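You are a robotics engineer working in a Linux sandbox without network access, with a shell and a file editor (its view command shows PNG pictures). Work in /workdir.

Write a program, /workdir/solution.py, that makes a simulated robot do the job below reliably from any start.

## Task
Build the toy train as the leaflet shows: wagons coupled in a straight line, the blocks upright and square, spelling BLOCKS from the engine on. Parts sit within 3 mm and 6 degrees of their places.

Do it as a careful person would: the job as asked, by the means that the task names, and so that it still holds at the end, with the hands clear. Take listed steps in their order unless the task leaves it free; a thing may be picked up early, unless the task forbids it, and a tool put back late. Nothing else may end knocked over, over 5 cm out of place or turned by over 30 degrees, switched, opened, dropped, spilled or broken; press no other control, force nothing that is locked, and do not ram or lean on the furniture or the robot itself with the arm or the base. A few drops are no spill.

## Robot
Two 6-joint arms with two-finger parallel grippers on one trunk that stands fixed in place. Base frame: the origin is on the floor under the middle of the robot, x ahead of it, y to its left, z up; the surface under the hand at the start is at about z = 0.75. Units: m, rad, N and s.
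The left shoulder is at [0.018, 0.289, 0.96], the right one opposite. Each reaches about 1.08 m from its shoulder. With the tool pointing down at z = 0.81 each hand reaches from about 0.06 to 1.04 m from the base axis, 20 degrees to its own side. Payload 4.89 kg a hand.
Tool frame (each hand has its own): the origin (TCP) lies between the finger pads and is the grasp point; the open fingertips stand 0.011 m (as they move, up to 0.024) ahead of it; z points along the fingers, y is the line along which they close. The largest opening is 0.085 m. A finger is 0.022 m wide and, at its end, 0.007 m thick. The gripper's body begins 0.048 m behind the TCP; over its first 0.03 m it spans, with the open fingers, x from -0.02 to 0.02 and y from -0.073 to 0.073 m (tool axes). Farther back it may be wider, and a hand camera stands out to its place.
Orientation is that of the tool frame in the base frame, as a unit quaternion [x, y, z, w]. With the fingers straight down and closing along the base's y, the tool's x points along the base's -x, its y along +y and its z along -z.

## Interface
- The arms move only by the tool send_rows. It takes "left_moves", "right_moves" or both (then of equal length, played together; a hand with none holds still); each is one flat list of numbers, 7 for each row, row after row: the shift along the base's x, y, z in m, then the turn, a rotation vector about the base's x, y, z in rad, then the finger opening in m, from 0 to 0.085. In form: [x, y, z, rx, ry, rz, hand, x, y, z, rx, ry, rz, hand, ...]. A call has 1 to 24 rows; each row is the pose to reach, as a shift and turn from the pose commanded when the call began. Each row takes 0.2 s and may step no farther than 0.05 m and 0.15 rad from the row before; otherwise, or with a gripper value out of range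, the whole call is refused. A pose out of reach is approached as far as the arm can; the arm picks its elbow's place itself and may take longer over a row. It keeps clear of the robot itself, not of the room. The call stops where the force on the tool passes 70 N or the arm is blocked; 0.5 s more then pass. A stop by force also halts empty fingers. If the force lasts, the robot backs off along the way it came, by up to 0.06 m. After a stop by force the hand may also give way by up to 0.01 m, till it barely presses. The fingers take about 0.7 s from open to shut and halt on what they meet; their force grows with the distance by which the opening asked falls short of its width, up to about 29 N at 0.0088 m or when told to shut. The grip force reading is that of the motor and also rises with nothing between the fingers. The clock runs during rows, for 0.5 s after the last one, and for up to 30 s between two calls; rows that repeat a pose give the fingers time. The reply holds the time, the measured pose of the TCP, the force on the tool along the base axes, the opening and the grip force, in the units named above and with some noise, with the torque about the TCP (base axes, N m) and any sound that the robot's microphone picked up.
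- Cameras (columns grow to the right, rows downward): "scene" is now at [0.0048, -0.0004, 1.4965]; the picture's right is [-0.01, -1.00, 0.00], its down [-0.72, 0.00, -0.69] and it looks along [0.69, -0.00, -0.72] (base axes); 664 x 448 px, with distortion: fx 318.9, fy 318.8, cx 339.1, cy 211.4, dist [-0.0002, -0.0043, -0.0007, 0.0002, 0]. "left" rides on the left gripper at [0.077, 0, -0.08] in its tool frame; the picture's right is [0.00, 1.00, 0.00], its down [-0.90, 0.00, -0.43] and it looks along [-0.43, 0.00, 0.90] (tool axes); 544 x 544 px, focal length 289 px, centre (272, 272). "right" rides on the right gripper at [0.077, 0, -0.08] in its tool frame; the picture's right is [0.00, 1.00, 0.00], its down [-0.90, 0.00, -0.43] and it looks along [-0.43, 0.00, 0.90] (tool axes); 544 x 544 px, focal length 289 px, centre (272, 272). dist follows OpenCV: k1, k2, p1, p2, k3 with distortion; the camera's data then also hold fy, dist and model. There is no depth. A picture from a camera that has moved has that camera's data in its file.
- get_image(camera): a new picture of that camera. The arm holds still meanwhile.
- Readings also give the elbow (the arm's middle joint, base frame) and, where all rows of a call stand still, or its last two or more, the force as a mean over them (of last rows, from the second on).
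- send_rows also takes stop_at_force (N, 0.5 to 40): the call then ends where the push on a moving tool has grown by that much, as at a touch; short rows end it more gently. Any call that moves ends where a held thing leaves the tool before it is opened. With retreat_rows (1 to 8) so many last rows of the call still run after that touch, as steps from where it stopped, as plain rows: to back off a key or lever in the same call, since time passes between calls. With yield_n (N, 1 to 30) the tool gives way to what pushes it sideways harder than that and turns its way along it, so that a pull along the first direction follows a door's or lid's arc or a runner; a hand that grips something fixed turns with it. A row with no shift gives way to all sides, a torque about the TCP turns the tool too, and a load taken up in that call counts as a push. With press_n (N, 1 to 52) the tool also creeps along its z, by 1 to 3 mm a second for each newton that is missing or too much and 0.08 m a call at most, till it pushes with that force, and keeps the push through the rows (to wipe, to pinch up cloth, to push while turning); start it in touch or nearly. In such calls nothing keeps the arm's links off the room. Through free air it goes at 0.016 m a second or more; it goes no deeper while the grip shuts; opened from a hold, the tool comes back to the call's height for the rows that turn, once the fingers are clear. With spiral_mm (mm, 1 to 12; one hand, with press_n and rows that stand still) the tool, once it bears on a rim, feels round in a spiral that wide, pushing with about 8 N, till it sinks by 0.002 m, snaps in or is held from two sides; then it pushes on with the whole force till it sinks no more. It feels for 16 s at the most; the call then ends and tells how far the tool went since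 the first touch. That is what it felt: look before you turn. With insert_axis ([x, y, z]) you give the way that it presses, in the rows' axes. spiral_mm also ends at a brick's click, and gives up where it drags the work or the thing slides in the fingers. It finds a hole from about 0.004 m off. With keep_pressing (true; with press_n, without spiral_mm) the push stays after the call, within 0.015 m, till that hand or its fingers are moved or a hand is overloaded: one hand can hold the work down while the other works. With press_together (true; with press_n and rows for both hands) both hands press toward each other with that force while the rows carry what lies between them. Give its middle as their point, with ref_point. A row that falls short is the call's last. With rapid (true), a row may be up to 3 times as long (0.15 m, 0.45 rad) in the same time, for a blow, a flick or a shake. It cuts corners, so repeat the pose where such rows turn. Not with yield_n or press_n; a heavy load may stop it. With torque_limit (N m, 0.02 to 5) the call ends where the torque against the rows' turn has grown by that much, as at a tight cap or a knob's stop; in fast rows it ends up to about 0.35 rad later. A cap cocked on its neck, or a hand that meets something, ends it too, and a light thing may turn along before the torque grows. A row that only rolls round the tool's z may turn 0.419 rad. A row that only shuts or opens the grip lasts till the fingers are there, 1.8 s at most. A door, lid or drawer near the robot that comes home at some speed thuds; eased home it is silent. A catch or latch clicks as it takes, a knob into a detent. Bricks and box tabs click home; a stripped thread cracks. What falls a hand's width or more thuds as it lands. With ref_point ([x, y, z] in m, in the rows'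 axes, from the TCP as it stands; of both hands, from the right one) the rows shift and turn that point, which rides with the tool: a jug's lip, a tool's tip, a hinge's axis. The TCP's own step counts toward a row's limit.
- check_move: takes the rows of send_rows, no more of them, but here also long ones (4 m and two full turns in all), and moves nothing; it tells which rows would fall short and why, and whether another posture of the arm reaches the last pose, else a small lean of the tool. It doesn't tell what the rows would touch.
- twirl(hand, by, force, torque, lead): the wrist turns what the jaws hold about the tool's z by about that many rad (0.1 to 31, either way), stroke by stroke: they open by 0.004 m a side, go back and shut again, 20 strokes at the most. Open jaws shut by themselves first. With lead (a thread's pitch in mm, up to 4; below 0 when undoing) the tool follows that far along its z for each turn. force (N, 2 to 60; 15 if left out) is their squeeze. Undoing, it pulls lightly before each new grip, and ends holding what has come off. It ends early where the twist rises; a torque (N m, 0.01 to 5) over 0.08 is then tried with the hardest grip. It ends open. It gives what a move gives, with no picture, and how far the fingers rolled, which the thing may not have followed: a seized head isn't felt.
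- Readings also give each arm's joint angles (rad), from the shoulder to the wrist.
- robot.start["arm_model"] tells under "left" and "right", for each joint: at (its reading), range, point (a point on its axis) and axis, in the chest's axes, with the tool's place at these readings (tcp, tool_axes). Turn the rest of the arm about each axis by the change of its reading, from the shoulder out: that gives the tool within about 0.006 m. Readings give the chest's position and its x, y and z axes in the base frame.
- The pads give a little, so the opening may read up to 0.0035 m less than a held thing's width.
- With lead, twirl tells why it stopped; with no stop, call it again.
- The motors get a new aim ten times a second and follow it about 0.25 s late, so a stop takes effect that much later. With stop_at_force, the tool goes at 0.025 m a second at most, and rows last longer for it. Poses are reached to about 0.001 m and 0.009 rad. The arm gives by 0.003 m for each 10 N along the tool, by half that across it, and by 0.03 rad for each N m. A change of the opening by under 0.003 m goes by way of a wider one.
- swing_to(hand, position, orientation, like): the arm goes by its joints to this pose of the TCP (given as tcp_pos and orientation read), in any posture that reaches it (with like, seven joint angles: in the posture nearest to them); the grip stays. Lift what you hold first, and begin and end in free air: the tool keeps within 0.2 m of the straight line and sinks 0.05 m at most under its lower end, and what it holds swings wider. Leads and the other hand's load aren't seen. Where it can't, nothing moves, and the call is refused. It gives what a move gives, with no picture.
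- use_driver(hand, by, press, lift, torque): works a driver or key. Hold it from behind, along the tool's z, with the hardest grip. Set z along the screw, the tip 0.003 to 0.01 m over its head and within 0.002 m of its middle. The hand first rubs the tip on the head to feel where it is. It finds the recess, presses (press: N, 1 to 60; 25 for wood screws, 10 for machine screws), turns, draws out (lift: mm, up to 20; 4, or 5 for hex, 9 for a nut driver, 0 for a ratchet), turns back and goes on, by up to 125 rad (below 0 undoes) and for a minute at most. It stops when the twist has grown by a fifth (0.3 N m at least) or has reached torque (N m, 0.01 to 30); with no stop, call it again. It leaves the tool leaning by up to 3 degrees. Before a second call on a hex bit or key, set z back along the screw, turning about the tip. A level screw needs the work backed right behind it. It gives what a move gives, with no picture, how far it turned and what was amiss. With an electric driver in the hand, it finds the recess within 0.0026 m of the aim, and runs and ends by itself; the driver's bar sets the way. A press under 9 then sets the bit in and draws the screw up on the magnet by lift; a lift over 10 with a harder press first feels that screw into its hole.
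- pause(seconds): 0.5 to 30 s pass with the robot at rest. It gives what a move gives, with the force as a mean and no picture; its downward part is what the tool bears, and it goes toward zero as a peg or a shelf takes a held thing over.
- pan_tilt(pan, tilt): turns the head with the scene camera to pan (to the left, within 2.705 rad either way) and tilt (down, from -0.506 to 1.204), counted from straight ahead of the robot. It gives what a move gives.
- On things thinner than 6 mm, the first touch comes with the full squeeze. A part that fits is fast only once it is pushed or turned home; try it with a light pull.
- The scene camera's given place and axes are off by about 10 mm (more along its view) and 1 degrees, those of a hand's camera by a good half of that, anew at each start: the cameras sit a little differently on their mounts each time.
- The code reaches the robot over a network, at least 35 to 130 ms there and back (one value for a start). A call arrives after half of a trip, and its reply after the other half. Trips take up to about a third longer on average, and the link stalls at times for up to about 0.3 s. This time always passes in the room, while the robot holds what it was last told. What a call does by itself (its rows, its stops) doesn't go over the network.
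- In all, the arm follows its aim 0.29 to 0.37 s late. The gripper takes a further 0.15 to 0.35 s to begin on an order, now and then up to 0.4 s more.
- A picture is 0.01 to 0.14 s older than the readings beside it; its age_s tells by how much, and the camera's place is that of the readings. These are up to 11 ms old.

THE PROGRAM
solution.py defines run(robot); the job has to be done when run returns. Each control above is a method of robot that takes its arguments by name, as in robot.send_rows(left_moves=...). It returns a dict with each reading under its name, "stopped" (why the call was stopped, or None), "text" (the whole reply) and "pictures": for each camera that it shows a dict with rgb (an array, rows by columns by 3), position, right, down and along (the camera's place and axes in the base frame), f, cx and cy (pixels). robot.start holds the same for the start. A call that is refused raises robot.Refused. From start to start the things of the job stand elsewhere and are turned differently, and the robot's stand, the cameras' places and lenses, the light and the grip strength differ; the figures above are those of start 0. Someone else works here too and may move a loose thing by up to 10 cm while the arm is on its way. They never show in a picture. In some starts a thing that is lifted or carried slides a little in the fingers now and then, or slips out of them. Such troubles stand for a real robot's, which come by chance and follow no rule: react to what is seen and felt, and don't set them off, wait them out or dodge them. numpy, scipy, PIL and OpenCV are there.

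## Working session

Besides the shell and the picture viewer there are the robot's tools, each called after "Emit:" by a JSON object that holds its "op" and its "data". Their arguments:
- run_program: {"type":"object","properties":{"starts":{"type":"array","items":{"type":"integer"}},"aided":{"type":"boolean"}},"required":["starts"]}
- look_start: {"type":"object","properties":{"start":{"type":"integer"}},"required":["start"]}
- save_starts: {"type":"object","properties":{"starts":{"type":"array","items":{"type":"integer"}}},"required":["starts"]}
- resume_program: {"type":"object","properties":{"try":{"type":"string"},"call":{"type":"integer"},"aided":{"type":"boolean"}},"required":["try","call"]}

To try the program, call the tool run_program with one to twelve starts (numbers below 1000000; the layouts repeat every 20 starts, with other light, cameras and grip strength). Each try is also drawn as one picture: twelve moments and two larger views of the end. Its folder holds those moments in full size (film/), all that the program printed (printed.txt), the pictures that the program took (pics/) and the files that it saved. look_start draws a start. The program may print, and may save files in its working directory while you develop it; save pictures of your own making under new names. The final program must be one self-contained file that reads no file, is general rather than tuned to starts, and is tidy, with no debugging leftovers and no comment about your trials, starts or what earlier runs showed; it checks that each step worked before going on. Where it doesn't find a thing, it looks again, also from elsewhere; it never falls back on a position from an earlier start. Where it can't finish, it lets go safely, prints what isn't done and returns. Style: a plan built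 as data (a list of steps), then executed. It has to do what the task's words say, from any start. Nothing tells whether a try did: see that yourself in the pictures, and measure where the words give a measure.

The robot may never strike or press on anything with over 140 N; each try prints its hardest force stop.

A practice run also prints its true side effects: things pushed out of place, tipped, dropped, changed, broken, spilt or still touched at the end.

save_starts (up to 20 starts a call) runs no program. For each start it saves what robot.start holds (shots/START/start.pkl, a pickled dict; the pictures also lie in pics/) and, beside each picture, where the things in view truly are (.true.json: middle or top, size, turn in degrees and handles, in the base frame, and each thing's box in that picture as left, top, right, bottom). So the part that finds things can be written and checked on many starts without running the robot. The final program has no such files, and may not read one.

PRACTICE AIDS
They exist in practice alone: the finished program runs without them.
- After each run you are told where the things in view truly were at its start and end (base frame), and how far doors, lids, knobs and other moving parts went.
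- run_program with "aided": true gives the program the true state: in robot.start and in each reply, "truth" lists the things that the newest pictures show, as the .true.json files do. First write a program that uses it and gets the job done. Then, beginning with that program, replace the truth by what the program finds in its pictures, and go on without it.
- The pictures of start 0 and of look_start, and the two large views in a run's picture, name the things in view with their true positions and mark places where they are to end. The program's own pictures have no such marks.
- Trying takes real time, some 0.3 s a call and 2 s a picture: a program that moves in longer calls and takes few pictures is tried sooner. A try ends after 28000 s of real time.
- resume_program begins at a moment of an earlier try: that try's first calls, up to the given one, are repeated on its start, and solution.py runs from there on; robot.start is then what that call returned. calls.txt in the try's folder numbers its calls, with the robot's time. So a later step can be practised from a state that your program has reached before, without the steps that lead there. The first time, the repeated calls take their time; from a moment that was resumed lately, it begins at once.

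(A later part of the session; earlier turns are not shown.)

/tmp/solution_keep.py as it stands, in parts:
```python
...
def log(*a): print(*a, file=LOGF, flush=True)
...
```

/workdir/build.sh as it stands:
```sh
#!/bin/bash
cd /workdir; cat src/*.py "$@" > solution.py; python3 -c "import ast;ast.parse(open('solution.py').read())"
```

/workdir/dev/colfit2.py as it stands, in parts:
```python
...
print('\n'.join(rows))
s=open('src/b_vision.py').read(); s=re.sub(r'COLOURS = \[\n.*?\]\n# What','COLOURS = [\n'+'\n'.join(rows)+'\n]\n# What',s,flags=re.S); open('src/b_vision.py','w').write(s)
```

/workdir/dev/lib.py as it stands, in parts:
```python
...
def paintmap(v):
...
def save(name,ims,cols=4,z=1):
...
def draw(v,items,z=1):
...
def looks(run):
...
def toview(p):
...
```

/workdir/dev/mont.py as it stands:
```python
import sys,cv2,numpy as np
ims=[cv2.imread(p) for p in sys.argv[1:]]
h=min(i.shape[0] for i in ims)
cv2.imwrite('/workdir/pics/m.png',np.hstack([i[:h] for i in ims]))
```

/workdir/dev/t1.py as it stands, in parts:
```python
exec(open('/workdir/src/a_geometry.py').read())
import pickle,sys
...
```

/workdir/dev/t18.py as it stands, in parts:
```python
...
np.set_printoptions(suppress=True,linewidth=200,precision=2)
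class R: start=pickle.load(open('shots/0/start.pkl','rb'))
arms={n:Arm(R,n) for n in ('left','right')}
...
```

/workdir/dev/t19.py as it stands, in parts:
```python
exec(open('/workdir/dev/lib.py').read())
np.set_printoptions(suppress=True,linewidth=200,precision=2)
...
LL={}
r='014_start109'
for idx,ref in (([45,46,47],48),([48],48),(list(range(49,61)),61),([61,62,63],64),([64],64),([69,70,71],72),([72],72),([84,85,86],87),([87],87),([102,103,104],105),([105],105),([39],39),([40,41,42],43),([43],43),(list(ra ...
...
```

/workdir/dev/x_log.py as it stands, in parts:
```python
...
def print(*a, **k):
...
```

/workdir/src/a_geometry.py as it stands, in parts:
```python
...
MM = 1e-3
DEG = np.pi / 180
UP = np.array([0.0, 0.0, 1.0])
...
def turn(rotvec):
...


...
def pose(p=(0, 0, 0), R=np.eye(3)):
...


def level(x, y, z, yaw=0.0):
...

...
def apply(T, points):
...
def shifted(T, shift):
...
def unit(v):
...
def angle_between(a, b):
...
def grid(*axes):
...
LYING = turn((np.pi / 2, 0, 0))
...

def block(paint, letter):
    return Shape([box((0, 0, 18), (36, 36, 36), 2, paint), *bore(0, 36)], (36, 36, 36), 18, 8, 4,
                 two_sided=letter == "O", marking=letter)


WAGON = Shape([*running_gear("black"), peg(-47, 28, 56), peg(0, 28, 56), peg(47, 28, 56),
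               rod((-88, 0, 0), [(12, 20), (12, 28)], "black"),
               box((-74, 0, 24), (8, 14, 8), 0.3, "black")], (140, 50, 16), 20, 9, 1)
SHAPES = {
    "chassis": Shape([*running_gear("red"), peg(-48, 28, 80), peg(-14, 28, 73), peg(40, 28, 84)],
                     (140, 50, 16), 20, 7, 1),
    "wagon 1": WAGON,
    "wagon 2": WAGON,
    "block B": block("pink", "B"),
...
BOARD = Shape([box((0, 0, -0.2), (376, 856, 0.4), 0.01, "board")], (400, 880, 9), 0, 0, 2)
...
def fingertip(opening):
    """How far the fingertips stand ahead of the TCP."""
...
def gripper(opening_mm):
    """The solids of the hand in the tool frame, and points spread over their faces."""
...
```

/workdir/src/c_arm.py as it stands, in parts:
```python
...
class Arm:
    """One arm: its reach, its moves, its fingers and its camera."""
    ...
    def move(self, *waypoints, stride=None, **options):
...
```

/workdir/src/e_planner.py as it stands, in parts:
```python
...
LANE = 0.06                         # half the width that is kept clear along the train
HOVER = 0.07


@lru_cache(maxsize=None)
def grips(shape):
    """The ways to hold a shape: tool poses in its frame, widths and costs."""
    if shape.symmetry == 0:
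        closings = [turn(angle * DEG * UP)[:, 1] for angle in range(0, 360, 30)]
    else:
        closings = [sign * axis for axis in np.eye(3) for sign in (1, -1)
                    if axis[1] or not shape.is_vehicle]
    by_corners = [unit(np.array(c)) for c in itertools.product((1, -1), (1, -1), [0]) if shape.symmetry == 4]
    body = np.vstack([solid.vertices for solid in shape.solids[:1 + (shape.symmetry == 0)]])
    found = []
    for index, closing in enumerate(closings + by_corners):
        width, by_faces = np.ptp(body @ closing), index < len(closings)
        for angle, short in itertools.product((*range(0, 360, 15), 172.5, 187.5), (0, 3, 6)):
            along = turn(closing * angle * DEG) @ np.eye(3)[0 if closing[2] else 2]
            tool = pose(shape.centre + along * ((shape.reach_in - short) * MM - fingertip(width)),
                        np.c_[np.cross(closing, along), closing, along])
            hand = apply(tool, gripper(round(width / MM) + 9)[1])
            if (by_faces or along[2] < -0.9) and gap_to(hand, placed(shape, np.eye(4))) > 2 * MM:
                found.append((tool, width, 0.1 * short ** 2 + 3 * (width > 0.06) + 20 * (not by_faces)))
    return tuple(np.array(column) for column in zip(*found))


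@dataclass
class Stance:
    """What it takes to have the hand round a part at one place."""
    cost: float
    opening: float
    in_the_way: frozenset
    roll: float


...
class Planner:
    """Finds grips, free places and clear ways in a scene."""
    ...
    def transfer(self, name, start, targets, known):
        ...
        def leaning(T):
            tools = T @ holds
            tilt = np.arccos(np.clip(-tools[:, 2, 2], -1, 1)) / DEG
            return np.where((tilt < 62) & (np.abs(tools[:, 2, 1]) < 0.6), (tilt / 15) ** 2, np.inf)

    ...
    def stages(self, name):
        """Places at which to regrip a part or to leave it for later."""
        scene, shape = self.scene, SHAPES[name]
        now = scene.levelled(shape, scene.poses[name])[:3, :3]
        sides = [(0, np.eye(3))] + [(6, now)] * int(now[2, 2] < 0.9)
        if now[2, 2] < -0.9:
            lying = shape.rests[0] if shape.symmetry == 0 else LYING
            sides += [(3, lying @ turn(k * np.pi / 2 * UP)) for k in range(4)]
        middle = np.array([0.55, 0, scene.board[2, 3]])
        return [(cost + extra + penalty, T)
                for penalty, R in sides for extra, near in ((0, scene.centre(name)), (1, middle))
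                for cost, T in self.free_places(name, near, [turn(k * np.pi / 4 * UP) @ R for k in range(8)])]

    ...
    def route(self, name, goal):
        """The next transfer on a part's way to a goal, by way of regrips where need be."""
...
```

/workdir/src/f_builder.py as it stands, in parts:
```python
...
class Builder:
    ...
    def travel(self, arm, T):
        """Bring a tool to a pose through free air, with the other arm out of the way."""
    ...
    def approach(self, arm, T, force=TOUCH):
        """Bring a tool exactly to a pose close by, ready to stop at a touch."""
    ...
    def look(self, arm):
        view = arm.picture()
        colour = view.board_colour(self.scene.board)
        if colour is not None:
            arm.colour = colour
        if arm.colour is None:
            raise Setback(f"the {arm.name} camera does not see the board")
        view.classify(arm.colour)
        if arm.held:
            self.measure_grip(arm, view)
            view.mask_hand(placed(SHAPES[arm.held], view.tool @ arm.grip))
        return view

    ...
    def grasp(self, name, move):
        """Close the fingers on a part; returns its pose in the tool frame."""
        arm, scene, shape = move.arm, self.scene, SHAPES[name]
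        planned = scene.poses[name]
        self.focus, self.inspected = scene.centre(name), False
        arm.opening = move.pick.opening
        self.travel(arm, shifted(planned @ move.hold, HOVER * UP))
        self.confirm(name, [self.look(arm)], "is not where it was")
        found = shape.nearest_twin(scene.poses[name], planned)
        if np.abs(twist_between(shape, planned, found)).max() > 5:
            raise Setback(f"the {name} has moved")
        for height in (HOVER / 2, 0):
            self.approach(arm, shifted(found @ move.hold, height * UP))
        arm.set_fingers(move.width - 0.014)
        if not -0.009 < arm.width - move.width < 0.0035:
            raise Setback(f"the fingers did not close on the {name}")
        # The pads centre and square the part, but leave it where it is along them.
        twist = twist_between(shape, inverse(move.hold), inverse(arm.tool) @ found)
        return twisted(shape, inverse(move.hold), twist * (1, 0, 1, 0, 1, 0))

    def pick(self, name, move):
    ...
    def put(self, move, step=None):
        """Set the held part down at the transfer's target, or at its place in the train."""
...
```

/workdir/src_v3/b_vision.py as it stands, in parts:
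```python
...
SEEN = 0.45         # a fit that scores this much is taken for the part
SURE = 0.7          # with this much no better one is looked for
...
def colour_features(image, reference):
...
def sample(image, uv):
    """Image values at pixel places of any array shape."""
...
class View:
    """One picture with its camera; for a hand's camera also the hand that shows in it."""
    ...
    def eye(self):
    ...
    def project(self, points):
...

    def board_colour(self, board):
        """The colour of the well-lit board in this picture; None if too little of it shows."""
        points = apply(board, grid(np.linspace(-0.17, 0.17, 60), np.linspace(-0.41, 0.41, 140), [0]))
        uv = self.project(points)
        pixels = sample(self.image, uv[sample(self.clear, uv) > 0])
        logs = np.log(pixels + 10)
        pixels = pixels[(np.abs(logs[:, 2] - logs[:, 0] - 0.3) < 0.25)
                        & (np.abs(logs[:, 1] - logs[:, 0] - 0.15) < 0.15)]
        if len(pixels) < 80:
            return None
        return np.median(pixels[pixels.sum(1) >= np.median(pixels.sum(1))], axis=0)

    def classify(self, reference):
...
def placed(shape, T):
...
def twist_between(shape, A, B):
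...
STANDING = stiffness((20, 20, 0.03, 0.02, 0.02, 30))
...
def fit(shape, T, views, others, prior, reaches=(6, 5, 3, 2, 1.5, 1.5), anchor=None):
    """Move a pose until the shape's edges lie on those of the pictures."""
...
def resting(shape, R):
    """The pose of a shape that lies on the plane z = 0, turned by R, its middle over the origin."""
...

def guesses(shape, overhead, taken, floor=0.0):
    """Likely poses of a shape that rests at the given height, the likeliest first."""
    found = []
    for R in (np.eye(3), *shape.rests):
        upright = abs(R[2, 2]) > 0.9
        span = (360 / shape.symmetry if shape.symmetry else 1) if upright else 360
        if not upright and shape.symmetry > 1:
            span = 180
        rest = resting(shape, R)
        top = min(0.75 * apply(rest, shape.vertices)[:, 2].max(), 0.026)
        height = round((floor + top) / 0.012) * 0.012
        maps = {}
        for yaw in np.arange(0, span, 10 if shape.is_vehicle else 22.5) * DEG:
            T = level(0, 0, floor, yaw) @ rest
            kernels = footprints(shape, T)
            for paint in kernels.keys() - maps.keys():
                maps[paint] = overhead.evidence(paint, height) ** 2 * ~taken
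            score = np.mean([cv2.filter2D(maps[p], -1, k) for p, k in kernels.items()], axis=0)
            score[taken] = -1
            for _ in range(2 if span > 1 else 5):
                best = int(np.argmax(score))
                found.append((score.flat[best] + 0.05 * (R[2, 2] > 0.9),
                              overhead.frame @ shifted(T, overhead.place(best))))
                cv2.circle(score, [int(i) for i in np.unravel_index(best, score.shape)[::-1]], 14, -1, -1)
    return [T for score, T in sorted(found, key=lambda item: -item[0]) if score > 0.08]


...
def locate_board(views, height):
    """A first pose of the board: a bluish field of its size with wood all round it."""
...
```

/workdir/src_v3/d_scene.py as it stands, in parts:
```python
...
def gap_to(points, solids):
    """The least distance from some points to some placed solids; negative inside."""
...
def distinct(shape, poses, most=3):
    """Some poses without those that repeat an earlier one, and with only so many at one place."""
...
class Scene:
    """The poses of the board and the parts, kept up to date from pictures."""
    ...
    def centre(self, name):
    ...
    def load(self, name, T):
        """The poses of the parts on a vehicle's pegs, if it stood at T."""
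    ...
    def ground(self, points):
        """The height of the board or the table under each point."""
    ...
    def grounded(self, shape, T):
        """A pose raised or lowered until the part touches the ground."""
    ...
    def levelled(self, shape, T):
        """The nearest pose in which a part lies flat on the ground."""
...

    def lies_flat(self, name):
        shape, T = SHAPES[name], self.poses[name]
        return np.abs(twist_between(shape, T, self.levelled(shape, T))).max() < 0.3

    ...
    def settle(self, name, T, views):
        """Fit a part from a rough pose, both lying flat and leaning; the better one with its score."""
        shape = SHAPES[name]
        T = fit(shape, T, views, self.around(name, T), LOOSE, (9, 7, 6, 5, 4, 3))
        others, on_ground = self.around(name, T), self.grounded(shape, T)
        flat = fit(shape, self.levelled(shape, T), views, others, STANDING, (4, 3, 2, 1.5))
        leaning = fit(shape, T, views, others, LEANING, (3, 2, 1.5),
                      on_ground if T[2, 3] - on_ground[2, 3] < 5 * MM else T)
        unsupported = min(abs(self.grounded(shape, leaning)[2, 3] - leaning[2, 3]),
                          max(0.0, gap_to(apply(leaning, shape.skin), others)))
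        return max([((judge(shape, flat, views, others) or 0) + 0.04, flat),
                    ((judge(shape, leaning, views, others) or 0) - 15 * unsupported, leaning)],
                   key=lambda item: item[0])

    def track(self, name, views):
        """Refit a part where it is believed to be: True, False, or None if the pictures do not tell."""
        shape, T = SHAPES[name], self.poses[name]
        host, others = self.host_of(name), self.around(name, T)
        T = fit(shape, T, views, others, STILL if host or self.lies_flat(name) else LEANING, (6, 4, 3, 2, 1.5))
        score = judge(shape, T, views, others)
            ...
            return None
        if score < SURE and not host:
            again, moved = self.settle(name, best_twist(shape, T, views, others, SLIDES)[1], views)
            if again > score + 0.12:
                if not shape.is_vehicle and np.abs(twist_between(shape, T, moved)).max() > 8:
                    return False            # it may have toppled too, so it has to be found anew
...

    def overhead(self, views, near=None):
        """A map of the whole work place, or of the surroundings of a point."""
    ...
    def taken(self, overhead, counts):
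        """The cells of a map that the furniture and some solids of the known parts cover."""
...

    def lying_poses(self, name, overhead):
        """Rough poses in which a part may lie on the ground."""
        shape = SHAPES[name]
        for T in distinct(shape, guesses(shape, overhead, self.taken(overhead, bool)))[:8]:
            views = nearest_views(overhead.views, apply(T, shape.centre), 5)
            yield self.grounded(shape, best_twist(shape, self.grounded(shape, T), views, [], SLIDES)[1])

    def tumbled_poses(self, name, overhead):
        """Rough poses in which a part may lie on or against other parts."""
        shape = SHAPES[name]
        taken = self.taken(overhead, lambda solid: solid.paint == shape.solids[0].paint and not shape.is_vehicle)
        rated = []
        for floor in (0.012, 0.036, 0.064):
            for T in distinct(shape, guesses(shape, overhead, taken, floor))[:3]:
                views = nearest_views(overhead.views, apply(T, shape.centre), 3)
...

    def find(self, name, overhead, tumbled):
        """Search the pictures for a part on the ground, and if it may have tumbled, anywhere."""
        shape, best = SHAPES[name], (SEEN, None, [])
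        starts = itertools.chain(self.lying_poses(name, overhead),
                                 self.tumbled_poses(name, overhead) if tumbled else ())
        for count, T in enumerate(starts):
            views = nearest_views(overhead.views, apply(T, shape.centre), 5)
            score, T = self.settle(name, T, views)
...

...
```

```bash
cd /workdir && python3 - <<'EOF'
def edit(p,*pairs):
    p='/workdir/src/'+p; s=open(p).read()
    for a,b in pairs:
        assert s.count(a)==1,(p,a,s.count(a)); s=s.replace(a,b)
    open(p,'w').write(s)
edit('a_geometry.py',
('''def block(paint, letter):''','''def toppled(angle):
    """How a vehicle can lie: on the wheels of one side, or rolled on until its pegs touch."""
    return tuple(turn((roll * DEG, 0, 0)) for roll in (90, -90, angle, -angle))


def block(paint, letter):'''),
('''(140, 50, 16), 20, 9, 1)''','''(140, 50, 16), 20, 9, 1, toppled(142))'''),
('''(140, 50, 16), 20, 7, 1),''','''(140, 50, 16), 20, 7, 1, toppled(122)),'''))
edit('b_vision.py',
('''def guesses(shape, overhead, taken, floor=0.0):
    """Likely poses of a shape that rests at the given height, the likeliest first."""
    found = []
    for R in (np.eye(3), *shape.rests):
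''','''def guesses(shape, rests, overhead, taken, floor=0.0):
    """Likely poses of a shape that rests at a height in one of some ways, the likeliest first."""
    found = []
    for R in rests:
'''))
edit('d_scene.py',
('''    def lies_flat(self''','''    def flat_poses(self, shape, T):
        """Flat poses for a part seen roughly at T; a round one looks much alike in all of them."""
        yield self.levelled(shape, T)
        for R in (np.eye(3), *shape.rests) if shape.symmetry == 0 else ():
            for yaw in range(0, 360 if abs(R[2, 2]) < 0.9 else 1, 30):
                yield self.grounded(shape, level(*apply(T, shape.centre), yaw * DEG) @ resting(shape, R))

    def lies_flat(self'''),
('''        flat = fit(shape, self.levelled(shape, T), views, others, STANDING, (4, 3, 2, 1.5))
''','''        flats = [fit(shape, P, views, others, STANDING, (4, 3, 2, 1.5)) for P in self.flat_poses(shape, T)]
'''),
('''        return max([((judge(shape, flat, views, others) or 0) + 0.04, flat),
                    ((judge(shape, leaning, views, others) or 0) - 15 * unsupported, leaning)],
                   key=lambda item: item[0])
''','''        rated = [((judge(shape, P, views, others) or 0) + bonus, P)
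                 for bonus, P in [(0.04, flat) for flat in flats] + [(-15 * unsupported, leaning)]]
        return max(rated, key=lambda item: item[0])
'''),
('''        if score < SURE and not host:
''','''        if (score < SURE or shape.symmetry == 0) and not host:
'''),
('''if not shape.is_vehicle and np.abs(twist_between(shape, T, moved)).max() > 8:''','''if shape.symmetry > 1 and np.abs(twist_between(shape, T, moved)).max() > 8:'''),
('''    def lying_poses(self, name, overhead):
        """Rough poses in which a part may lie on the ground."""
        shape = SHAPES[name]
        for T in distinct(shape, guesses(shape, overhead, self.taken(overhead, bool)))[:8]:
''','''    def lying_poses(self, shape, rests, overhead, count):
        """Rough poses in which a part may lie on the ground."""
        for T in distinct(shape, guesses(shape, rests, overhead, self.taken(overhead, bool)))[:count]:
'''),
('''    def tumbled_poses(self, name, overhead):
        """Rough poses in which a part may lie on or against other parts."""
        shape = SHAPES[name]
''','''    def tumbled_poses(self, shape, rests, overhead):
        """Rough poses in which a part may lie on or against other parts."""
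'''),
('''guesses(shape, overhead, taken, floor))[:3]''','''guesses(shape, rests, overhead, taken, floor))[:3]'''),
('''    def find(self, name, overhead, tumbled):
        """Search the pictures for a part on the ground, and if it may have tumbled, anywhere."""
        shape, best = SHAPES[name], (SEEN, None, [])
        starts = itertools.chain(self.lying_poses(name, overhead),
                                 self.tumbled_poses(name, overhead) if tumbled else ())
        for count, T in enumerate(starts):
''','''    def rough_poses(self, shape, overhead, tumbled):
        """Where to try a shape: on the ground first, and if it may have tumbled, anywhere."""
        usual = [np.eye(3)] if shape.is_vehicle else [np.eye(3), *shape.rests]
        yield from self.lying_poses(shape, usual, overhead, 8)
        if tumbled:
            for R in shape.rests if shape.is_vehicle else ():
                yield from self.lying_poses(shape, [R], overhead, 3)
            yield from self.tumbled_poses(shape, usual, overhead)

    def find(self, name, overhead, tumbled):
        """Search the pictures for a part and note the pose that fits best, if any does."""
        shape, best = SHAPES[name], (SEEN, None, [])
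        for count, T in enumerate(self.rough_poses(shape, overhead, tumbled)):
'''))
edit('e_planner.py',
('''    by_corners = [unit(np.array(c)) for c in itertools.product((1, -1), (1, -1), [0]) if shape.symmetry == 4]
    body = np.vstack([solid.vertices for solid in shape.solids[:1 + (shape.symmetry == 0)]])
    found = []
    for index, closing in enumerate(closings + by_corners):
        width, by_faces = np.ptp(body @ closing), index < len(closings)
        for angle, short in itertools.product((*range(0, 360, 15), 172.5, 187.5), (0, 3, 6)):
            along = turn(closing * angle * DEG) @ np.eye(3)[0 if closing[2] else 2]
            tool = pose(shape.centre + along * ((shape.reach_in - short) * MM - fingertip(width)),
                        np.c_[np.cross(closing, along), closing, along])
            hand = apply(tool, gripper(round(width / MM) + 9)[1])
            if (by_faces or along[2] < -0.9) and gap_to(hand, placed(shape, np.eye(4))) > 2 * MM:
                found.append((tool, width, 0.1 * short ** 2 + 3 * (width > 0.06) + 20 * (not by_faces)))
    return tuple(np.array(column) for column in zip(*found))
''','''    body = np.vstack([solid.vertices for solid in shape.solids[:1 + (shape.symmetry == 0)]])
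    all_round, from_above = (*range(0, 360, 15), 172.5, 187.5), np.arange(165, 196, 7.5)
    # What the fingers close on, its middle, their direction, its turns about that, and the cost.
    ways = [(body, shape.centre, closing, all_round, 0) for closing in closings]
    if shape.symmetry == 4:
        ways += [(body, shape.centre, corner, from_above, 20) for corner in unit(grid((1, -1), (1, -1), [0]))]
    if shape.is_vehicle:
        handle = shape.solids[MIDDLE_PEG]
        ways += [(handle.vertices, handle.centre - 2 * MM * UP, closing, all_round, 60)
                 for closing in grid((1.0, -1.0), [0], [0])]
    found = []
    for points, middle, closing, angles, cost in ways:
        width = np.ptp(points @ closing)
        for angle, short in itertools.product(angles, (0, 3, 6)):
            along = turn(closing * angle * DEG) @ np.eye(3)[0 if closing[2] else 2]
            tool = pose(middle + along * ((shape.reach_in - short) * MM - fingertip(width)),
                        np.c_[np.cross(closing, along), closing, along])
            hand = apply(tool, gripper(round(width / MM) + 9)[1])
            if gap_to(hand, placed(shape, np.eye(4))) > 2 * MM and shape.reach_in - short > 3 * (cost > 50):
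                found.append((tool, width, cost + 0.1 * short ** 2 + 3 * (width > 0.06)))
    return tuple(np.array(column) for column in zip(*found))
'''),
('''HOVER = 0.07
''','''HOVER = 0.07
MIDDLE_PEG = 8                      # among a vehicle's solids; a toppled one is righted by it
'''),
('''        if now[2, 2] < -0.9:
            lying = shape.rests[0] if shape.symmetry == 0 else LYING
            sides += [(3, lying @ turn(k * np.pi / 2 * UP)) for k in range(4)]
''','''        if now[2, 2] < -0.4:
            lying = shape.rests[0] if shape.symmetry == 0 else LYING
            sides += [(3, lying @ turn(k * np.pi / 2 * UP)) for k in range(0, 4, 1 + shape.is_vehicle)]
'''))
edit('f_builder.py',
('''        self.travel(arm, shifted(planned @ move.hold, HOVER * UP))
''','''        # The deck of a toppled vehicle overhangs its pegs, so the hand comes along its own axis.
        away = -(planned @ move.hold)[:3, 2] if shape.is_vehicle and planned[2, 2] < -0.3 else UP
        self.travel(arm, shifted(planned @ move.hold, HOVER * away))
'''),
('''        for height in (HOVER / 2, 0):
            self.approach(arm, shifted(found @ move.hold, height * UP))
''','''        for distance in (HOVER / 2, 0):
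            self.approach(arm, shifted(found @ move.hold, distance * away))
'''))
EOF
export OMP_NUM_THREADS=1 OPENBLAS_NUM_THREADS=1; cat > dev/t20.py <<'EOF'
exec(open('/workdir/dev/lib.py').read())
np.set_printoptions(suppress=True,linewidth=200,precision=3)
class R: start=pickle.load(open('shots/0/start.pkl','rb'))
for n in ('chassis','wagon 1'):
    H,W,C=grips(SHAPES[n]); k=C>50; print(n,len(H),[(int(round(np.arctan2(h[1,2],-h[2,2])/DEG)),round(c,1)) for h,c in zip(H[k],C[k]) if h[0,1]>0])
L=looks('014_start109'); p=L[232]
_j=judge; S=[]
def judge(*a):
    r=_j(*a); S.append(r and round(r,2)); return r
for idx,near in ((range(217+1,230),None),(range(230,233),p['focus'])):
    sc=Scene(p['board']); sc.poses=dict(p['poses']); sc.seats=dict(p['seats']); sc.case=p['case']
    views=[toview(L[i]) for i in idx]; t=time.time(); S.clear(); sc.find('wagon 2',sc.overhead(views,near),True)
    print(S,time.time()-t); print(sc.poses.get('wagon 2'))
arms=[Arm(R,n) for n in ('left','right')]; pl=Planner(sc,arms); pl.line=p['line']; pl.fixed={'chassis','wagon 1','boiler','cab','roof','funnel','dome'}
goal=sc.poses['wagon 1']@level(.173,0,0)
ims=[draw(v,[(WAGON,sc.poses['wagon 2'])]) for v in views]; save('m',ims,3)
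for _ in range(4):
    t=time.time(); m=pl.route('wagon 2',goal)
    if not m: print('no route'); break
    print(m.arm.name,m.cost,m.arrives,m.width,m.target[2,:3],m.target[:3,3],[round(angle_between((T@m.hold)[:3,2],-UP)/DEG) for T in (sc.poses['wagon 2'],m.target)],m.pick.in_the_way,time.time()-t)
    sc.put('wagon 2',m.target)
    if m.arrives: break
EOF
timeout 550 python3 dev/t20.py
```

```text
chassis 114 [(-90, np.float64(60.0)), (-90, np.float64(60.9)), (-75, np.float64(60.0)), (-75, np.float64(60.9)), (-60, np.float64(60.0)), (-60, np.float64(60.9)), (-45, np.float64(60.0)), (-45, np.float64(60.9)), (-30, np.float64(60.0)), (-30, np.float64(60.9)), (-15, np.float64(60.0)), (-15, np.float64(60.9)), (0, np.float64(60.0)), (0, np.float64(60.9)), (15, np.float64(60.0)), (15, np.float64(60.9)), (30, np.float64(60.0)), (30, np.float64(60.9)), (45, np.float64(60.0)), (45, np.float64(60.9)), (60, np.float64(60.0)), (60, np.float64(60.9)), (75, np.float64(60.0)), (75, np.float64(60.9)), (90, np.float64(60.0)), (90, np.float64(60.9)), (-7, np.float64(60.0)), (-7, np.float64(60.9)), (7, np.float64(60.0)), (7, np.float64(60.9))]
wagon 1 96 [(-15, np.float64(60.9)), (0, np.float64(60.0)), (0, np.float64(60.9)), (15, np.float64(60.9)), (-7, np.float64(60.0)), (-7, np.float64(60.9)), (7, np.float64(60.0)), (7, np.float64(60.9))]
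[0.23, 0.33, 0.2, 0.28, 0.11, 0.11, 0.21, 0.23, 0.08, 0.1, 0.17, 0.25, 0.07, 0.08, 0.04, 0.04, 0.12, 0.16, 0.14, 0.16, 0.2, 0.24, 0.14, 0.15, 0.15, 0.16, 0.11, 0.11, 0.31, 0.79] 31.259305477142334
[[ 0.487  0.523  0.7    0.55 ]
 [ 0.862 -0.417 -0.288 -0.148]
 [ 0.141  0.744 -0.653  0.804]
 [ 0.     0.     0.     1.   ]]
[0.31, 0.34, 0.28, 0.33, 0.14, 0.14, 0.2, 0.21, 0.15, 0.16, 0.08, 0.08, 0.31, 0.34, 0.09, 0.09, 0.13, 0.14, 0.11, 0.11, 0.07, 0.07, 0.1, 0.1, 0.12, 0.13, 0.07, 0.08, 0.28, 0.75] 17.300776958465576
[[ 0.485  0.522  0.701  0.55 ]
 [ 0.863 -0.417 -0.286 -0.148]
 [ 0.143  0.744 -0.653  0.804]
 [ 0.     0.     0.     1.   ]]
no route
```

```bash
cd /workdir && cat > dev/ed.py <<'EOF'
def edit(p,*pairs):
    p='/workdir/src/'+p; s=open(p).read()
    for a,b in pairs:
        assert s.count(a)==1,(p,a,s.count(a)); s=s.replace(a,b)
    open(p,'w').write(s)
EOF
python3 - <<'EOF'
exec(open('/workdir/dev/ed.py').read())
edit('e_planner.py',
('''    if shape.is_vehicle:
        handle = shape.solids[MIDDLE_PEG]
        ways += [(handle.vertices, handle.centre - 2 * MM * UP, closing, all_round, 60)
                 for closing in grid((1.0, -1.0), [0], [0])]
''','''    if shape.is_vehicle:        # a toppled one is righted by the deck's edge and by its middle peg
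        handle = shape.solids[MIDDLE_PEG]
        for sign, y in grid((1, -1), (-0.017, 0.017)):
            ways.append((body, shape.centre + (0, y, 0), sign * UP, (90, 270), 60))
        for closing in grid((1.0, -1.0), [0], [0]):
            ways.append((handle.vertices, np.r_[handle.centre[:2], 0.046], closing, all_round, 60))
'''),
(''' > 2 * MM and shape.reach_in - short > 3 * (cost > 50):''',''' > 2 * MM:'''),
('''MIDDLE_PEG = 8                      # among a vehicle's solids; a toppled one is righted by it''','''MIDDLE_PEG = 8                      # its index among a vehicle's solids'''),
('''(np.abs(tools[:, 2, 1]) < 0.6)''','''(np.abs(tools[:, 2, 1]) < 0.85)'''))
EOF
export OMP_NUM_THREADS=1 OPENBLAS_NUM_THREADS=1; sed -i 's/round(c,1)) for h/float(round(c,1))) for h/' dev/t20.py; timeout 550 python3 dev/t20.py | cut -c1-700
```

```text
chassis 156 [(-90, 60.0), (-90, 60.9), (-90, 63.6), (-75, 60.0), (-75, 60.9), (-75, 63.6), (-60, 60.0), (-60, 60.9), (-60, 63.6), (-45, 60.0), (-45, 60.9), (-45, 63.6), (-30, 60.0), (-30, 60.9), (-30, 63.6), (-15, 60.0), (-15, 60.9), (-15, 63.6), (0, 60.0), (0, 60.9), (0, 63.6), (15, 60.0), (15, 60.9), (15, 63.6), (30, 60.0), (30, 60.9), (30, 63.6), (45, 60.0), (45, 60.9), (45, 63.6), (60, 60.0), (60, 60.9), (60, 63.6), (75, 60.0), (75, 60.9), (75, 63.6), (90, 60.0), (90, 60.9), (90, 63.6), (-7, 60.0), (-7, 60.9), (-7, 63.6), (7, 60.0), (7, 60.9), (7, 63.6)]
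wagon 1 182 [(-90, 60.0), (-90, 60.9), (-90, 63.6), (-75, 60.0), (-75, 60.9), (-75, 63.6), (-60, 60.0), (-60, 60.9), (-60, 63.6), (-45, 60.0), (-45, 60.9), (-45, 63.6), (-30, 60.0), (-30, 60.9), (-30, 63.6), (-15, 60.0), (-15, 60.9), (-15, 63.6), (0, 60.0), (0, 60.9), (0, 63.6), (15, 60.0), (15, 60.9), (15, 63.6), (30, 60.0), (30, 60.9), (30, 63.6), (45, 60.0), (45, 60.9), (45, 63.6), (60, 60.0), (60, 60.9), (60, 63.6), (75, 60.0), (75, 60.9), (75, 63.6), (90, 60.0), (90, 60.9), (90, 63.6), (-7, 60.0), (-7, 60.9), (-7, 63.6), (7, 60.0), (7, 60.9), (7, 63.6)]
[0.23, 0.33, 0.2, 0.28, 0.11, 0.11, 0.21, 0.23, 0.08, 0.1, 0.17, 0.25, 0.07, 0.08, 0.04, 0.04, 0.12, 0.16, 0.14, 0.16, 0.2, 0.24, 0.14, 0.15, 0.15, 0.16, 0.11, 0.11, 0.31, 0.79] 29.517712831497192
[[ 0.487  0.523  0.7    0.55 ]
 [ 0.862 -0.417 -0.288 -0.148]
 [ 0.141  0.744 -0.653  0.804]
 [ 0.     0.     0.     1.   ]]
[0.31, 0.34, 0.28, 0.33, 0.14, 0.14, 0.2, 0.21, 0.15, 0.16, 0.08, 0.08, 0.31, 0.34, 0.09, 0.09, 0.13, 0.14, 0.11, 0.11, 0.07, 0.07, 0.1, 0.1, 0.12, 0.13, 0.07, 0.08, 0.28, 0.75] 14.093899250030518
[[ 0.485  0.522  0.701  0.55 ]
 [ 0.863 -0.417 -0.286 -0.148]
 [ 0.143  0.744 -0.653  0.804]
 [ 0.     0.     0.     1.   ]]
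right 159.45752217706772 False 0.016 [0. 1. 0.] [ 0.781 -0.026  0.793] [42, 0] frozenset() 4.270322561264038
right 79.79314561194784 True 0.01 [-0.  0.  1.] [ 0.598 -0.173  0.759] [45, 45] frozenset() 2.0587339401245117
```

Emit:
{"op": "save_starts", "data": {"starts": [200,201,202,203,204,205,206,207,208,209,210,211,212,213,214,215,216,217,218,219]}}

```text
shots/200: start.pkl, pics/000_scene.true.json, pics/000_right.true.json, pics/000_left.true.json
shots/201: start.pkl, pics/000_scene.true.json, pics/000_right.true.json, pics/000_left.true.json
shots/202: start.pkl, pics/000_scene.true.json, pics/000_right.true.json, pics/000_left.true.json
shots/203: start.pkl, pics/000_scene.true.json, pics/000_right.true.json, pics/000_left.true.json
shots/204: start.pkl, pics/000_scene.true.json, pics/000_right.true.json, pics/000_left.true.json
shots/205: start.pkl, pics/000_scene.true.json, pics/000_right.true.json, pics/000_left.true.json
shots/206: start.pkl, pics/000_scene.true.json, pics/000_right.true.json, pics/000_left.true.json
shots/207: start.pkl, pics/000_scene.true.json, pics/000_right.true.json, pics/000_left.true.json
shots/208: start.pkl, pics/000_scene.true.json, pics/000_right.true.json, pics/000_left.true.json
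shots/209: start.pkl, pics/000_scene.true.json, pics/000_right.true.json, pics/000_left.true.json
shots/210: start.pkl, pics/000_scene.true.json, pics/000_right.true.json, pics/000_left.true.json
shots/211: start.pkl, pics/000_scene.true.json, pics/000_right.true.json, pics/000_left.true.json
shots/212: start.pkl, pics/000_scene.true.json, pics/000_right.true.json, pics/000_left.true.json
shots/213: start.pkl, pics/000_scene.true.json, pics/000_right.true.json, pics/000_left.true.json
shots/214: start.pkl, pics/000_scene.true.json, pics/000_right.true.json, pics/000_left.true.json
shots/215: start.pkl, pics/000_scene.true.json, pics/000_right.true.json, pics/000_left.true.json
shots/216: start.pkl, pics/000_scene.true.json, pics/000_right.true.json, pics/000_left.true.json
shots/217: start.pkl, pics/000_scene.true.json, pics/000_right.true.json, pics/000_left.true.json
shots/218: start.pkl, pics/000_scene.true.json, pics/000_right.true.json, pics/000_left.true.json
shots/219: start.pkl, pics/000_scene.true.json, pics/000_right.true.json, pics/000_left.true.json
```

Emit:
{"op": "save_starts", "data": {"starts": [220,221,222,223,224,225,226,227,228,229,230,231,232,233,234,235,236,237,238,239]}}

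```text
shots/220: start.pkl, pics/000_scene.true.json, pics/000_right.true.json, pics/000_left.true.json
shots/221: start.pkl, pics/000_scene.true.json, pics/000_right.true.json, pics/000_left.true.json
shots/222: start.pkl, pics/000_scene.true.json, pics/000_right.true.json, pics/000_left.true.json
shots/223: start.pkl, pics/000_scene.true.json, pics/000_right.true.json, pics/000_left.true.json
shots/224: start.pkl, pics/000_scene.true.json, pics/000_right.true.json, pics/000_left.true.json
shots/225: start.pkl, pics/000_scene.true.json, pics/000_right.true.json, pics/000_left.true.json
shots/226: start.pkl, pics/000_scene.true.json, pics/000_right.true.json, pics/000_left.true.json
shots/227: start.pkl, pics/000_scene.true.json, pics/000_right.true.json, pics/000_left.true.json
shots/228: start.pkl, pics/000_scene.true.json, pics/000_right.true.json, pics/000_left.true.json
shots/229: start.pkl, pics/000_scene.true.json, pics/000_right.true.json, pics/000_left.true.json
shots/230: start.pkl, pics/000_scene.true.json, pics/000_right.true.json, pics/000_left.true.json
shots/231: start.pkl, pics/000_scene.true.json, pics/000_right.true.json, pics/000_left.true.json
shots/232: start.pkl, pics/000_scene.true.json, pics/000_right.true.json, pics/000_left.true.json
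shots/233: start.pkl, pics/000_scene.true.json, pics/000_right.true.json, pics/000_left.true.json
shots/234: start.pkl, pics/000_scene.true.json, pics/000_right.true.json, pics/000_left.true.json
shots/235: start.pkl, pics/000_scene.true.json, pics/000_right.true.json, pics/000_left.true.json
shots/236: start.pkl, pics/000_scene.true.json, pics/000_right.true.json, pics/000_left.true.json
shots/237: start.pkl, pics/000_scene.true.json, pics/000_right.true.json, pics/000_left.true.json
shots/238: start.pkl, pics/000_scene.true.json, pics/000_right.true.json, pics/000_left.true.json
shots/239: start.pkl, pics/000_scene.true.json, pics/000_right.true.json, pics/000_left.true.json
```

Emit:
{"op": "save_starts", "data": {"starts": [240,241,242,243,244,245,246,247,248,249,250,251,252,253,254,255,256,257,258,259]}}

```text
shots/240: start.pkl, pics/000_scene.true.json, pics/000_right.true.json, pics/000_left.true.json
shots/241: start.pkl, pics/000_scene.true.json, pics/000_right.true.json, pics/000_left.true.json
shots/242: start.pkl, pics/000_scene.true.json, pics/000_right.true.json, pics/000_left.true.json
shots/243: start.pkl, pics/000_scene.true.json, pics/000_right.true.json, pics/000_left.true.json
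shots/244: start.pkl, pics/000_scene.true.json, pics/000_right.true.json, pics/000_left.true.json
shots/245: start.pkl, pics/000_scene.true.json, pics/000_right.true.json, pics/000_left.true.json
shots/246: start.pkl, pics/000_scene.true.json, pics/000_right.true.json, pics/000_left.true.json
shots/247: start.pkl, pics/000_scene.true.json, pics/000_right.true.json, pics/000_left.true.json
shots/248: start.pkl, pics/000_scene.true.json, pics/000_right.true.json, pics/000_left.true.json
shots/249: start.pkl, pics/000_scene.true.json, pics/000_right.true.json, pics/000_left.true.json
shots/250: start.pkl, pics/000_scene.true.json, pics/000_right.true.json, pics/000_left.true.json
shots/251: start.pkl, pics/000_scene.true.json, pics/000_right.true.json, pics/000_left.true.json
shots/252: start.pkl, pics/000_scene.true.json, pics/000_right.true.json, pics/000_left.true.json
shots/253: start.pkl, pics/000_scene.true.json, pics/000_right.true.json, pics/000_left.true.json
shots/254: start.pkl, pics/000_scene.true.json, pics/000_right.true.json, pics/000_left.true.json
shots/255: start.pkl, pics/000_scene.true.json, pics/000_right.true.json, pics/000_left.true.json
shots/256: start.pkl, pics/000_scene.true.json, pics/000_right.true.json, pics/000_left.true.json
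shots/257: start.pkl, pics/000_scene.true.json, pics/000_right.true.json, pics/000_left.true.json
shots/258: start.pkl, pics/000_scene.true.json, pics/000_right.true.json, pics/000_left.true.json
shots/259: start.pkl, pics/000_scene.true.json, pics/000_right.true.json, pics/000_left.true.json
```

Emit:
{"op": "save_starts", "data": {"starts": [260,261,262,263,264,265,266,267,268,269,270,271,272,273,274,275,276,277,278,279]}}

```text
shots/260: start.pkl, pics/000_scene.true.json, pics/000_right.true.json, pics/000_left.true.json
shots/261: start.pkl, pics/000_scene.true.json, pics/000_right.true.json, pics/000_left.true.json
shots/262: start.pkl, pics/000_scene.true.json, pics/000_right.true.json, pics/000_left.true.json
shots/263: start.pkl, pics/000_scene.true.json, pics/000_right.true.json, pics/000_left.true.json
shots/264: start.pkl, pics/000_scene.true.json, pics/000_right.true.json, pics/000_left.true.json
shots/265: start.pkl, pics/000_scene.true.json, pics/000_right.true.json, pics/000_left.true.json
shots/266: start.pkl, pics/000_scene.true.json, pics/000_right.true.json, pics/000_left.true.json
shots/267: start.pkl, pics/000_scene.true.json, pics/000_right.true.json, pics/000_left.true.json
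shots/268: start.pkl, pics/000_scene.true.json, pics/000_right.true.json, pics/000_left.true.json
shots/269: start.pkl, pics/000_scene.true.json, pics/000_right.true.json, pics/000_left.true.json
shots/270: start.pkl, pics/000_scene.true.json, pics/000_right.true.json, pics/000_left.true.json
shots/271: start.pkl, pics/000_scene.true.json, pics/000_right.true.json, pics/000_left.true.json
shots/272: start.pkl, pics/000_scene.true.json, pics/000_right.true.json, pics/000_left.true.json
shots/273: start.pkl, pics/000_scene.true.json, pics/000_right.true.json, pics/000_left.true.json
shots/274: start.pkl, pics/000_scene.true.json, pics/000_right.true.json, pics/000_left.true.json
shots/275: start.pkl, pics/000_scene.true.json, pics/000_right.true.json, pics/000_left.true.json
shots/276: start.pkl, pics/000_scene.true.json, pics/000_right.true.json, pics/000_left.true.json
shots/277: start.pkl, pics/000_scene.true.json, pics/000_right.true.json, pics/000_left.true.json
shots/278: start.pkl, pics/000_scene.true.json, pics/000_right.true.json, pics/000_left.true.json
shots/279: start.pkl, pics/000_scene.true.json, pics/000_right.true.json, pics/000_left.true.json
```

```bash
cd /workdir && export OMP_NUM_THREADS=1 OPENBLAS_NUM_THREADS=1; cat > dev/t21.py <<'EOF'
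exec(open('/workdir/dev/lib.py').read())
import json
np.set_printoptions(suppress=True,linewidth=200,precision=2)
rows=[]
for s in map(int,sys.argv[1:]):
    st=pickle.load(open(f'shots/{s}/start.pkl','rb'))
    views=[View(p,None if c=='scene' else c) for c,p in st['pictures'].items()]
    board=locate_board(views,.759)
    if board is None: print(s,'NO BOARD'); continue
    for v in views:
        if not v.hand: continue
        col=v.board_colour(board)
        if col is None: print(s,v.hand,'no colour'); continue
        pts=apply(board,grid(np.linspace(-.17,.17,60),np.linspace(-.41,.41,140),[0])); uv=v.project(pts); uv=uv[sample(v.clear,uv)>0]
        f=colour_features(cv2.GaussianBlur(v.image,(0,0),.7),col); F=sample(f,uv); isb=(np.abs(F[:,:2])<.1).all(1)
        hp=v.image-cv2.GaussianBlur(v.image,(0,0),1.5); noise=1.48*np.median(np.abs(sample(hp,uv[isb].round())))
        g=cv2.GaussianBlur(v.image,(0,0),.5).mean(2); g2=cv2.GaussianBlur(v.image,(0,0),2).mean(2)
        mag=lambda a:np.hypot(cv2.Sobel(a,-1,1,0),cv2.Sobel(a,-1,0,1)); m2=mag(g2); k=m2>np.percentile(m2,98)
        sharp=np.percentile(mag(g)[k],90)/np.percentile(m2[k],90)
        lg=np.log(col+10); v.classify(col)
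        # table colour
        tp=apply(board,grid(np.linspace(-.33,-.23,12),np.linspace(-.4,.4,60),[-.009])); tu=v.project(tp); tu=tu[sample(v.clear,tu)>0]
        tc=np.median(sample(f,tu),0) if len(tu)>30 else np.full(3,np.nan)
        rows.append((s,v.hand=='left',col.mean(),lg[2]-lg[0],lg[1]-lg[0],np.percentile(F[isb,2],3),noise,sharp,*tc,(v.image.max(2)>252).mean()*100))
pickle.dump(rows,open(f'/tmp/light_{sys.argv[1]}.pkl','wb'))
EOF
(python3 dev/t21.py $(seq 200 239) & python3 dev/t21.py $(seq 240 279) $(seq 0 19); wait); python3 - <<'EOF'
import pickle,glob,numpy as np
np.set_printoptions(suppress=True,linewidth=200,precision=2)
R=np.array([r for f in glob.glob('/tmp/light_*.pkl') for r in pickle.load(open(f,'rb'))],float)
for k,n in enumerate(['bright','B/R','G/R','shadow','noise','sharp','tabR','tabB','tabL','clip%'],2):
    A=R[~np.isnan(R[:,k])]; o=np.argsort(A[:,k]); f=lambda i:'%d%s:%.2f'%(A[i,0],'rl'[int(A[i,1])],A[i,k])
    print('%-7s'%n,np.percentile(A[:,k],(5,50,95)),'low',[f(i) for i in o[:4]],'high',[f(i) for i in o[-4:]])
EOF
```

```text
264 left no colour
bright  [ 93.73 114.38 140.14] low ['10l:79.64', '219l:83.31', '258r:83.48', '221l:85.40'] high ['209r:152.76', '224l:157.64', '269r:160.00', '237l:171.17']
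B/R     [0.15 0.25 0.36] low ['241r:0.12', '234r:0.13', '19r:0.14', '10r:0.14'] high ['240l:0.39', '213r:0.40', '219r:0.40', '251l:0.41']
G/R     [0.06 0.12 0.18] low ['241r:0.03', '10r:0.05', '279r:0.06', '12l:0.06'] high ['223l:0.19', '2l:0.19', '243l:0.20', '251l:0.20']
shadow  [-0.52 -0.4  -0.3 ] low ['220r:-0.59', '18l:-0.58', '258l:-0.57', '257l:-0.57'] high ['12l:-0.25', '252l:-0.25', '225l:-0.25', '212l:-0.23']
noise   [0.79 0.88 1.03] low ['221l:0.75', '226l:0.77', '247l:0.77', '206l:0.77'] high ['1r:1.13', '209r:1.13', '237l:1.17', '223l:1.30']
sharp   [1.78 2.17 2.59] low ['266r:1.59', '275r:1.67', '16r:1.69', '202l:1.72'] high ['267r:2.61', '276r:2.62', '218r:2.63', '276l:2.65']
tabR    [0.31 0.33 0.34] low ['224l:0.29', '8r:0.30', '19l:0.30', '4r:0.31'] high ['208r:0.34', '228l:0.34', '212r:0.34', '251r:0.35']
tabB    [-0.41 -0.37 -0.35] low ['228l:-0.42', '0l:-0.42', '251r:-0.42', '223r:-0.42'] high ['201l:-0.34', '2l:-0.34', '220r:-0.33', '19l:-0.32']
tabL    [0.09 0.15 0.2 ] low ['227r:0.06', '209l:0.06', '3r:0.06', '203r:0.06'] high ['264r:0.21', '273r:0.22', '218l:0.22', '9l:0.23']
clip%   [0.   0.   4.34] low ['200r:0.00', '203r:0.00', '206r:0.00', '205r:0.00'] high ['246r:7.78', '224l:11.13', '223l:12.12', '237l:19.35']
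```

```bash
cd /workdir && python3 dev/mont.py shots/264/pics/000_left.png shots/237/pics/000_left.png shots/223/pics/000_left.png shots/258/pics/000_right.png shots/241/pics/000_right.png shots/266/pics/000_right.png; ./build.sh dev/x_log.py
```

```text
(no output)
```

View /workdir/pics/m.png

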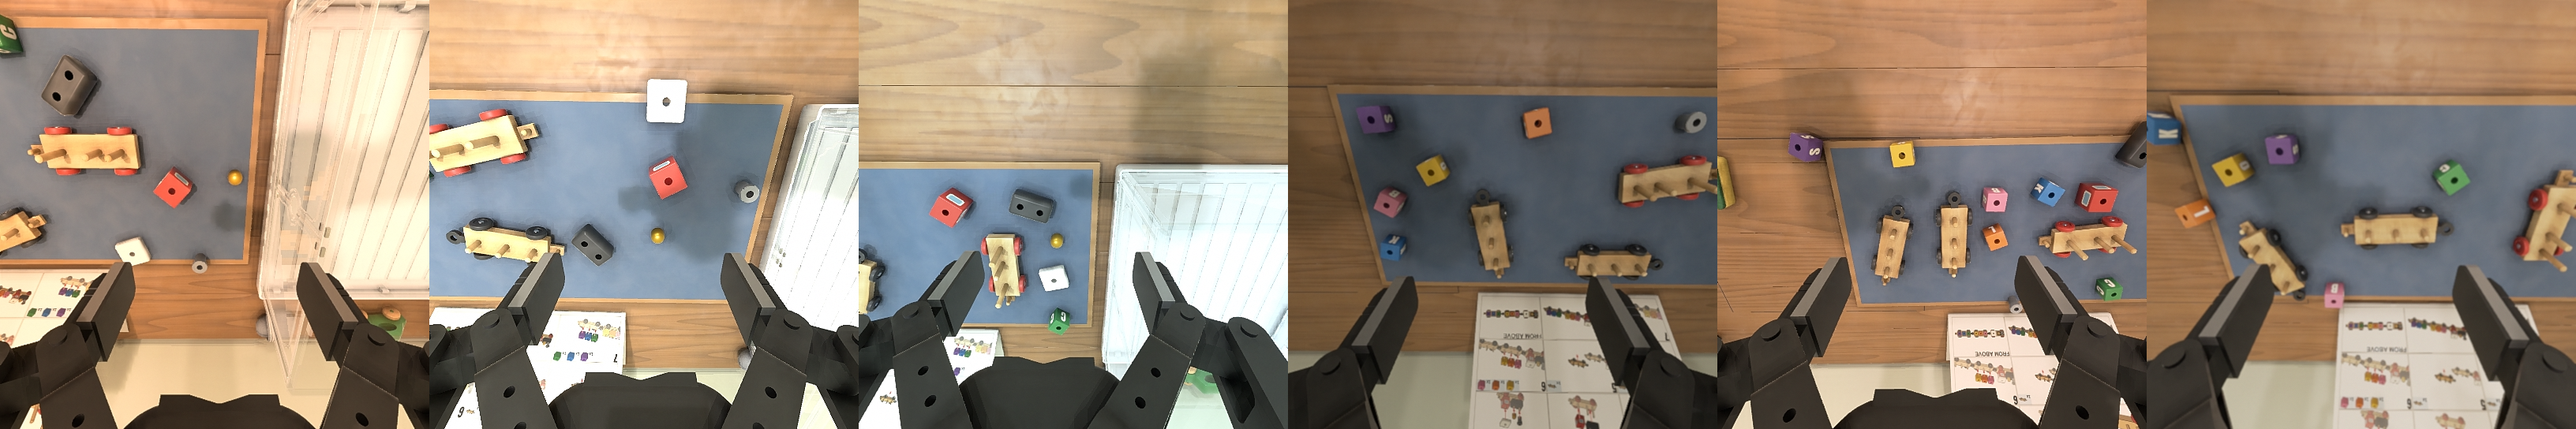

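```bash
cd /workdir && export OMP_NUM_THREADS=1 OPENBLAS_NUM_THREADS=1; python3 - <<'EOF'
exec(open('/workdir/dev/lib.py').read())
np.set_printoptions(suppress=True,linewidth=200,precision=3)
for run in ('014_start119','013_start104','011_start108','013_start115'):
    L=looks(run)
    for h in ('left','right'):
        C=np.array([p['colour'] for p in L if p['hand']==h]); F=colour_features(C,C[0]); print(run,h,C[0],F.min(0),F.max(0))
EOF
python3 - <<'EOF'
exec(open('/workdir/dev/ed.py').read())
edit('b_vision.py',
('''    def board_colour(self, board):
        """The colour of the well-lit board in this picture; None if too little of it shows."""
''','''    def board_colour(self, board, known=None):
        """The colour of the well-lit board in this picture; the known one if too little shows."""
'''),
('''        logs = np.log(pixels + 10)
        pixels = pixels[(np.abs(logs[:, 2] - logs[:, 0] - 0.3) < 0.25)
                        & (np.abs(logs[:, 1] - logs[:, 0] - 0.15) < 0.15)]
        if len(pixels) < 80:
            return None
''','''        if len(pixels) >= 80:
            tints = colour_features(pixels, np.median(pixels, axis=0) if known is None else known)[:, :2]
            pixels = pixels[np.abs(tints).max(1) < 0.1]
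        if len(pixels) < 80:
            return known
'''))
edit('f_builder.py',
('''        colour = view.board_colour(self.scene.board)
        if colour is not None:
            arm.colour = colour
''','''        arm.colour = view.board_colour(self.scene.board, arm.colour)
'''))
EOF
cat > dev/t22.py <<'EOF'
exec(open('/workdir/dev/lib.py').read())
ims=[];pm=[]
for a in sys.argv[1:]:
    st=pickle.load(open(f'shots/{a[:-1]}/start.pkl','rb'))
    views=[View(p,None if c=='scene' else c) for c,p in st['pictures'].items()]
    board=locate_board(views,.759); v=[v for v in views if v.hand and v.hand[0]==a[-1]][0]
    col=v.board_colour(board); print(a,col); v.classify(col); ims.append(v.image[20:380]); pm.append((paintmap(v)*v.clear[...,None])[20:380])
save('m',ims+pm,len(ims))
EOF
python3 dev/t22.py 264l 237l 223l 224l
```

```text
014_start119 left [69.07  77.658 86.816] [-0.01  -0.008 -0.191] [0.007 0.001 0.134]
014_start119 right [101.438 119.766 137.53 ] [-0.004 -0.003 -0.121] [0.    0.004 0.039]
013_start104 left [ 92.938 102.312 119.469] [-0.005 -0.01  -0.172] [0.016 0.003 0.119]
013_start104 right [ 93.67  106.251 125.395] [-0.008 -0.003 -0.201] [0.012 0.007 0.113]
011_start108 left [ 75.152  86.875 100.609] [-0.004 -0.006 -0.071] [0.007 0.004 0.23 ]
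011_start108 right [101.844 109.946 122.891] [-0.014 -0.013 -0.211] [0.028 0.01  0.124]
013_start115 left [ 82.383  93.74  109.938] [-0.004 -0.007 -0.008] [0.003 0.003 0.261]
013_start115 right [110.656 123.914 145.844] [-0.013 -0.01  -0.248] [0.003 0.008 0.032]
264l [140.94922 134.59961 132.3501 ]
237l [150.72656 170.57031 192.06055]
223l [123.552246 152.25586  179.60205 ]
224l [138.09961 156.88135 177.85938]
```

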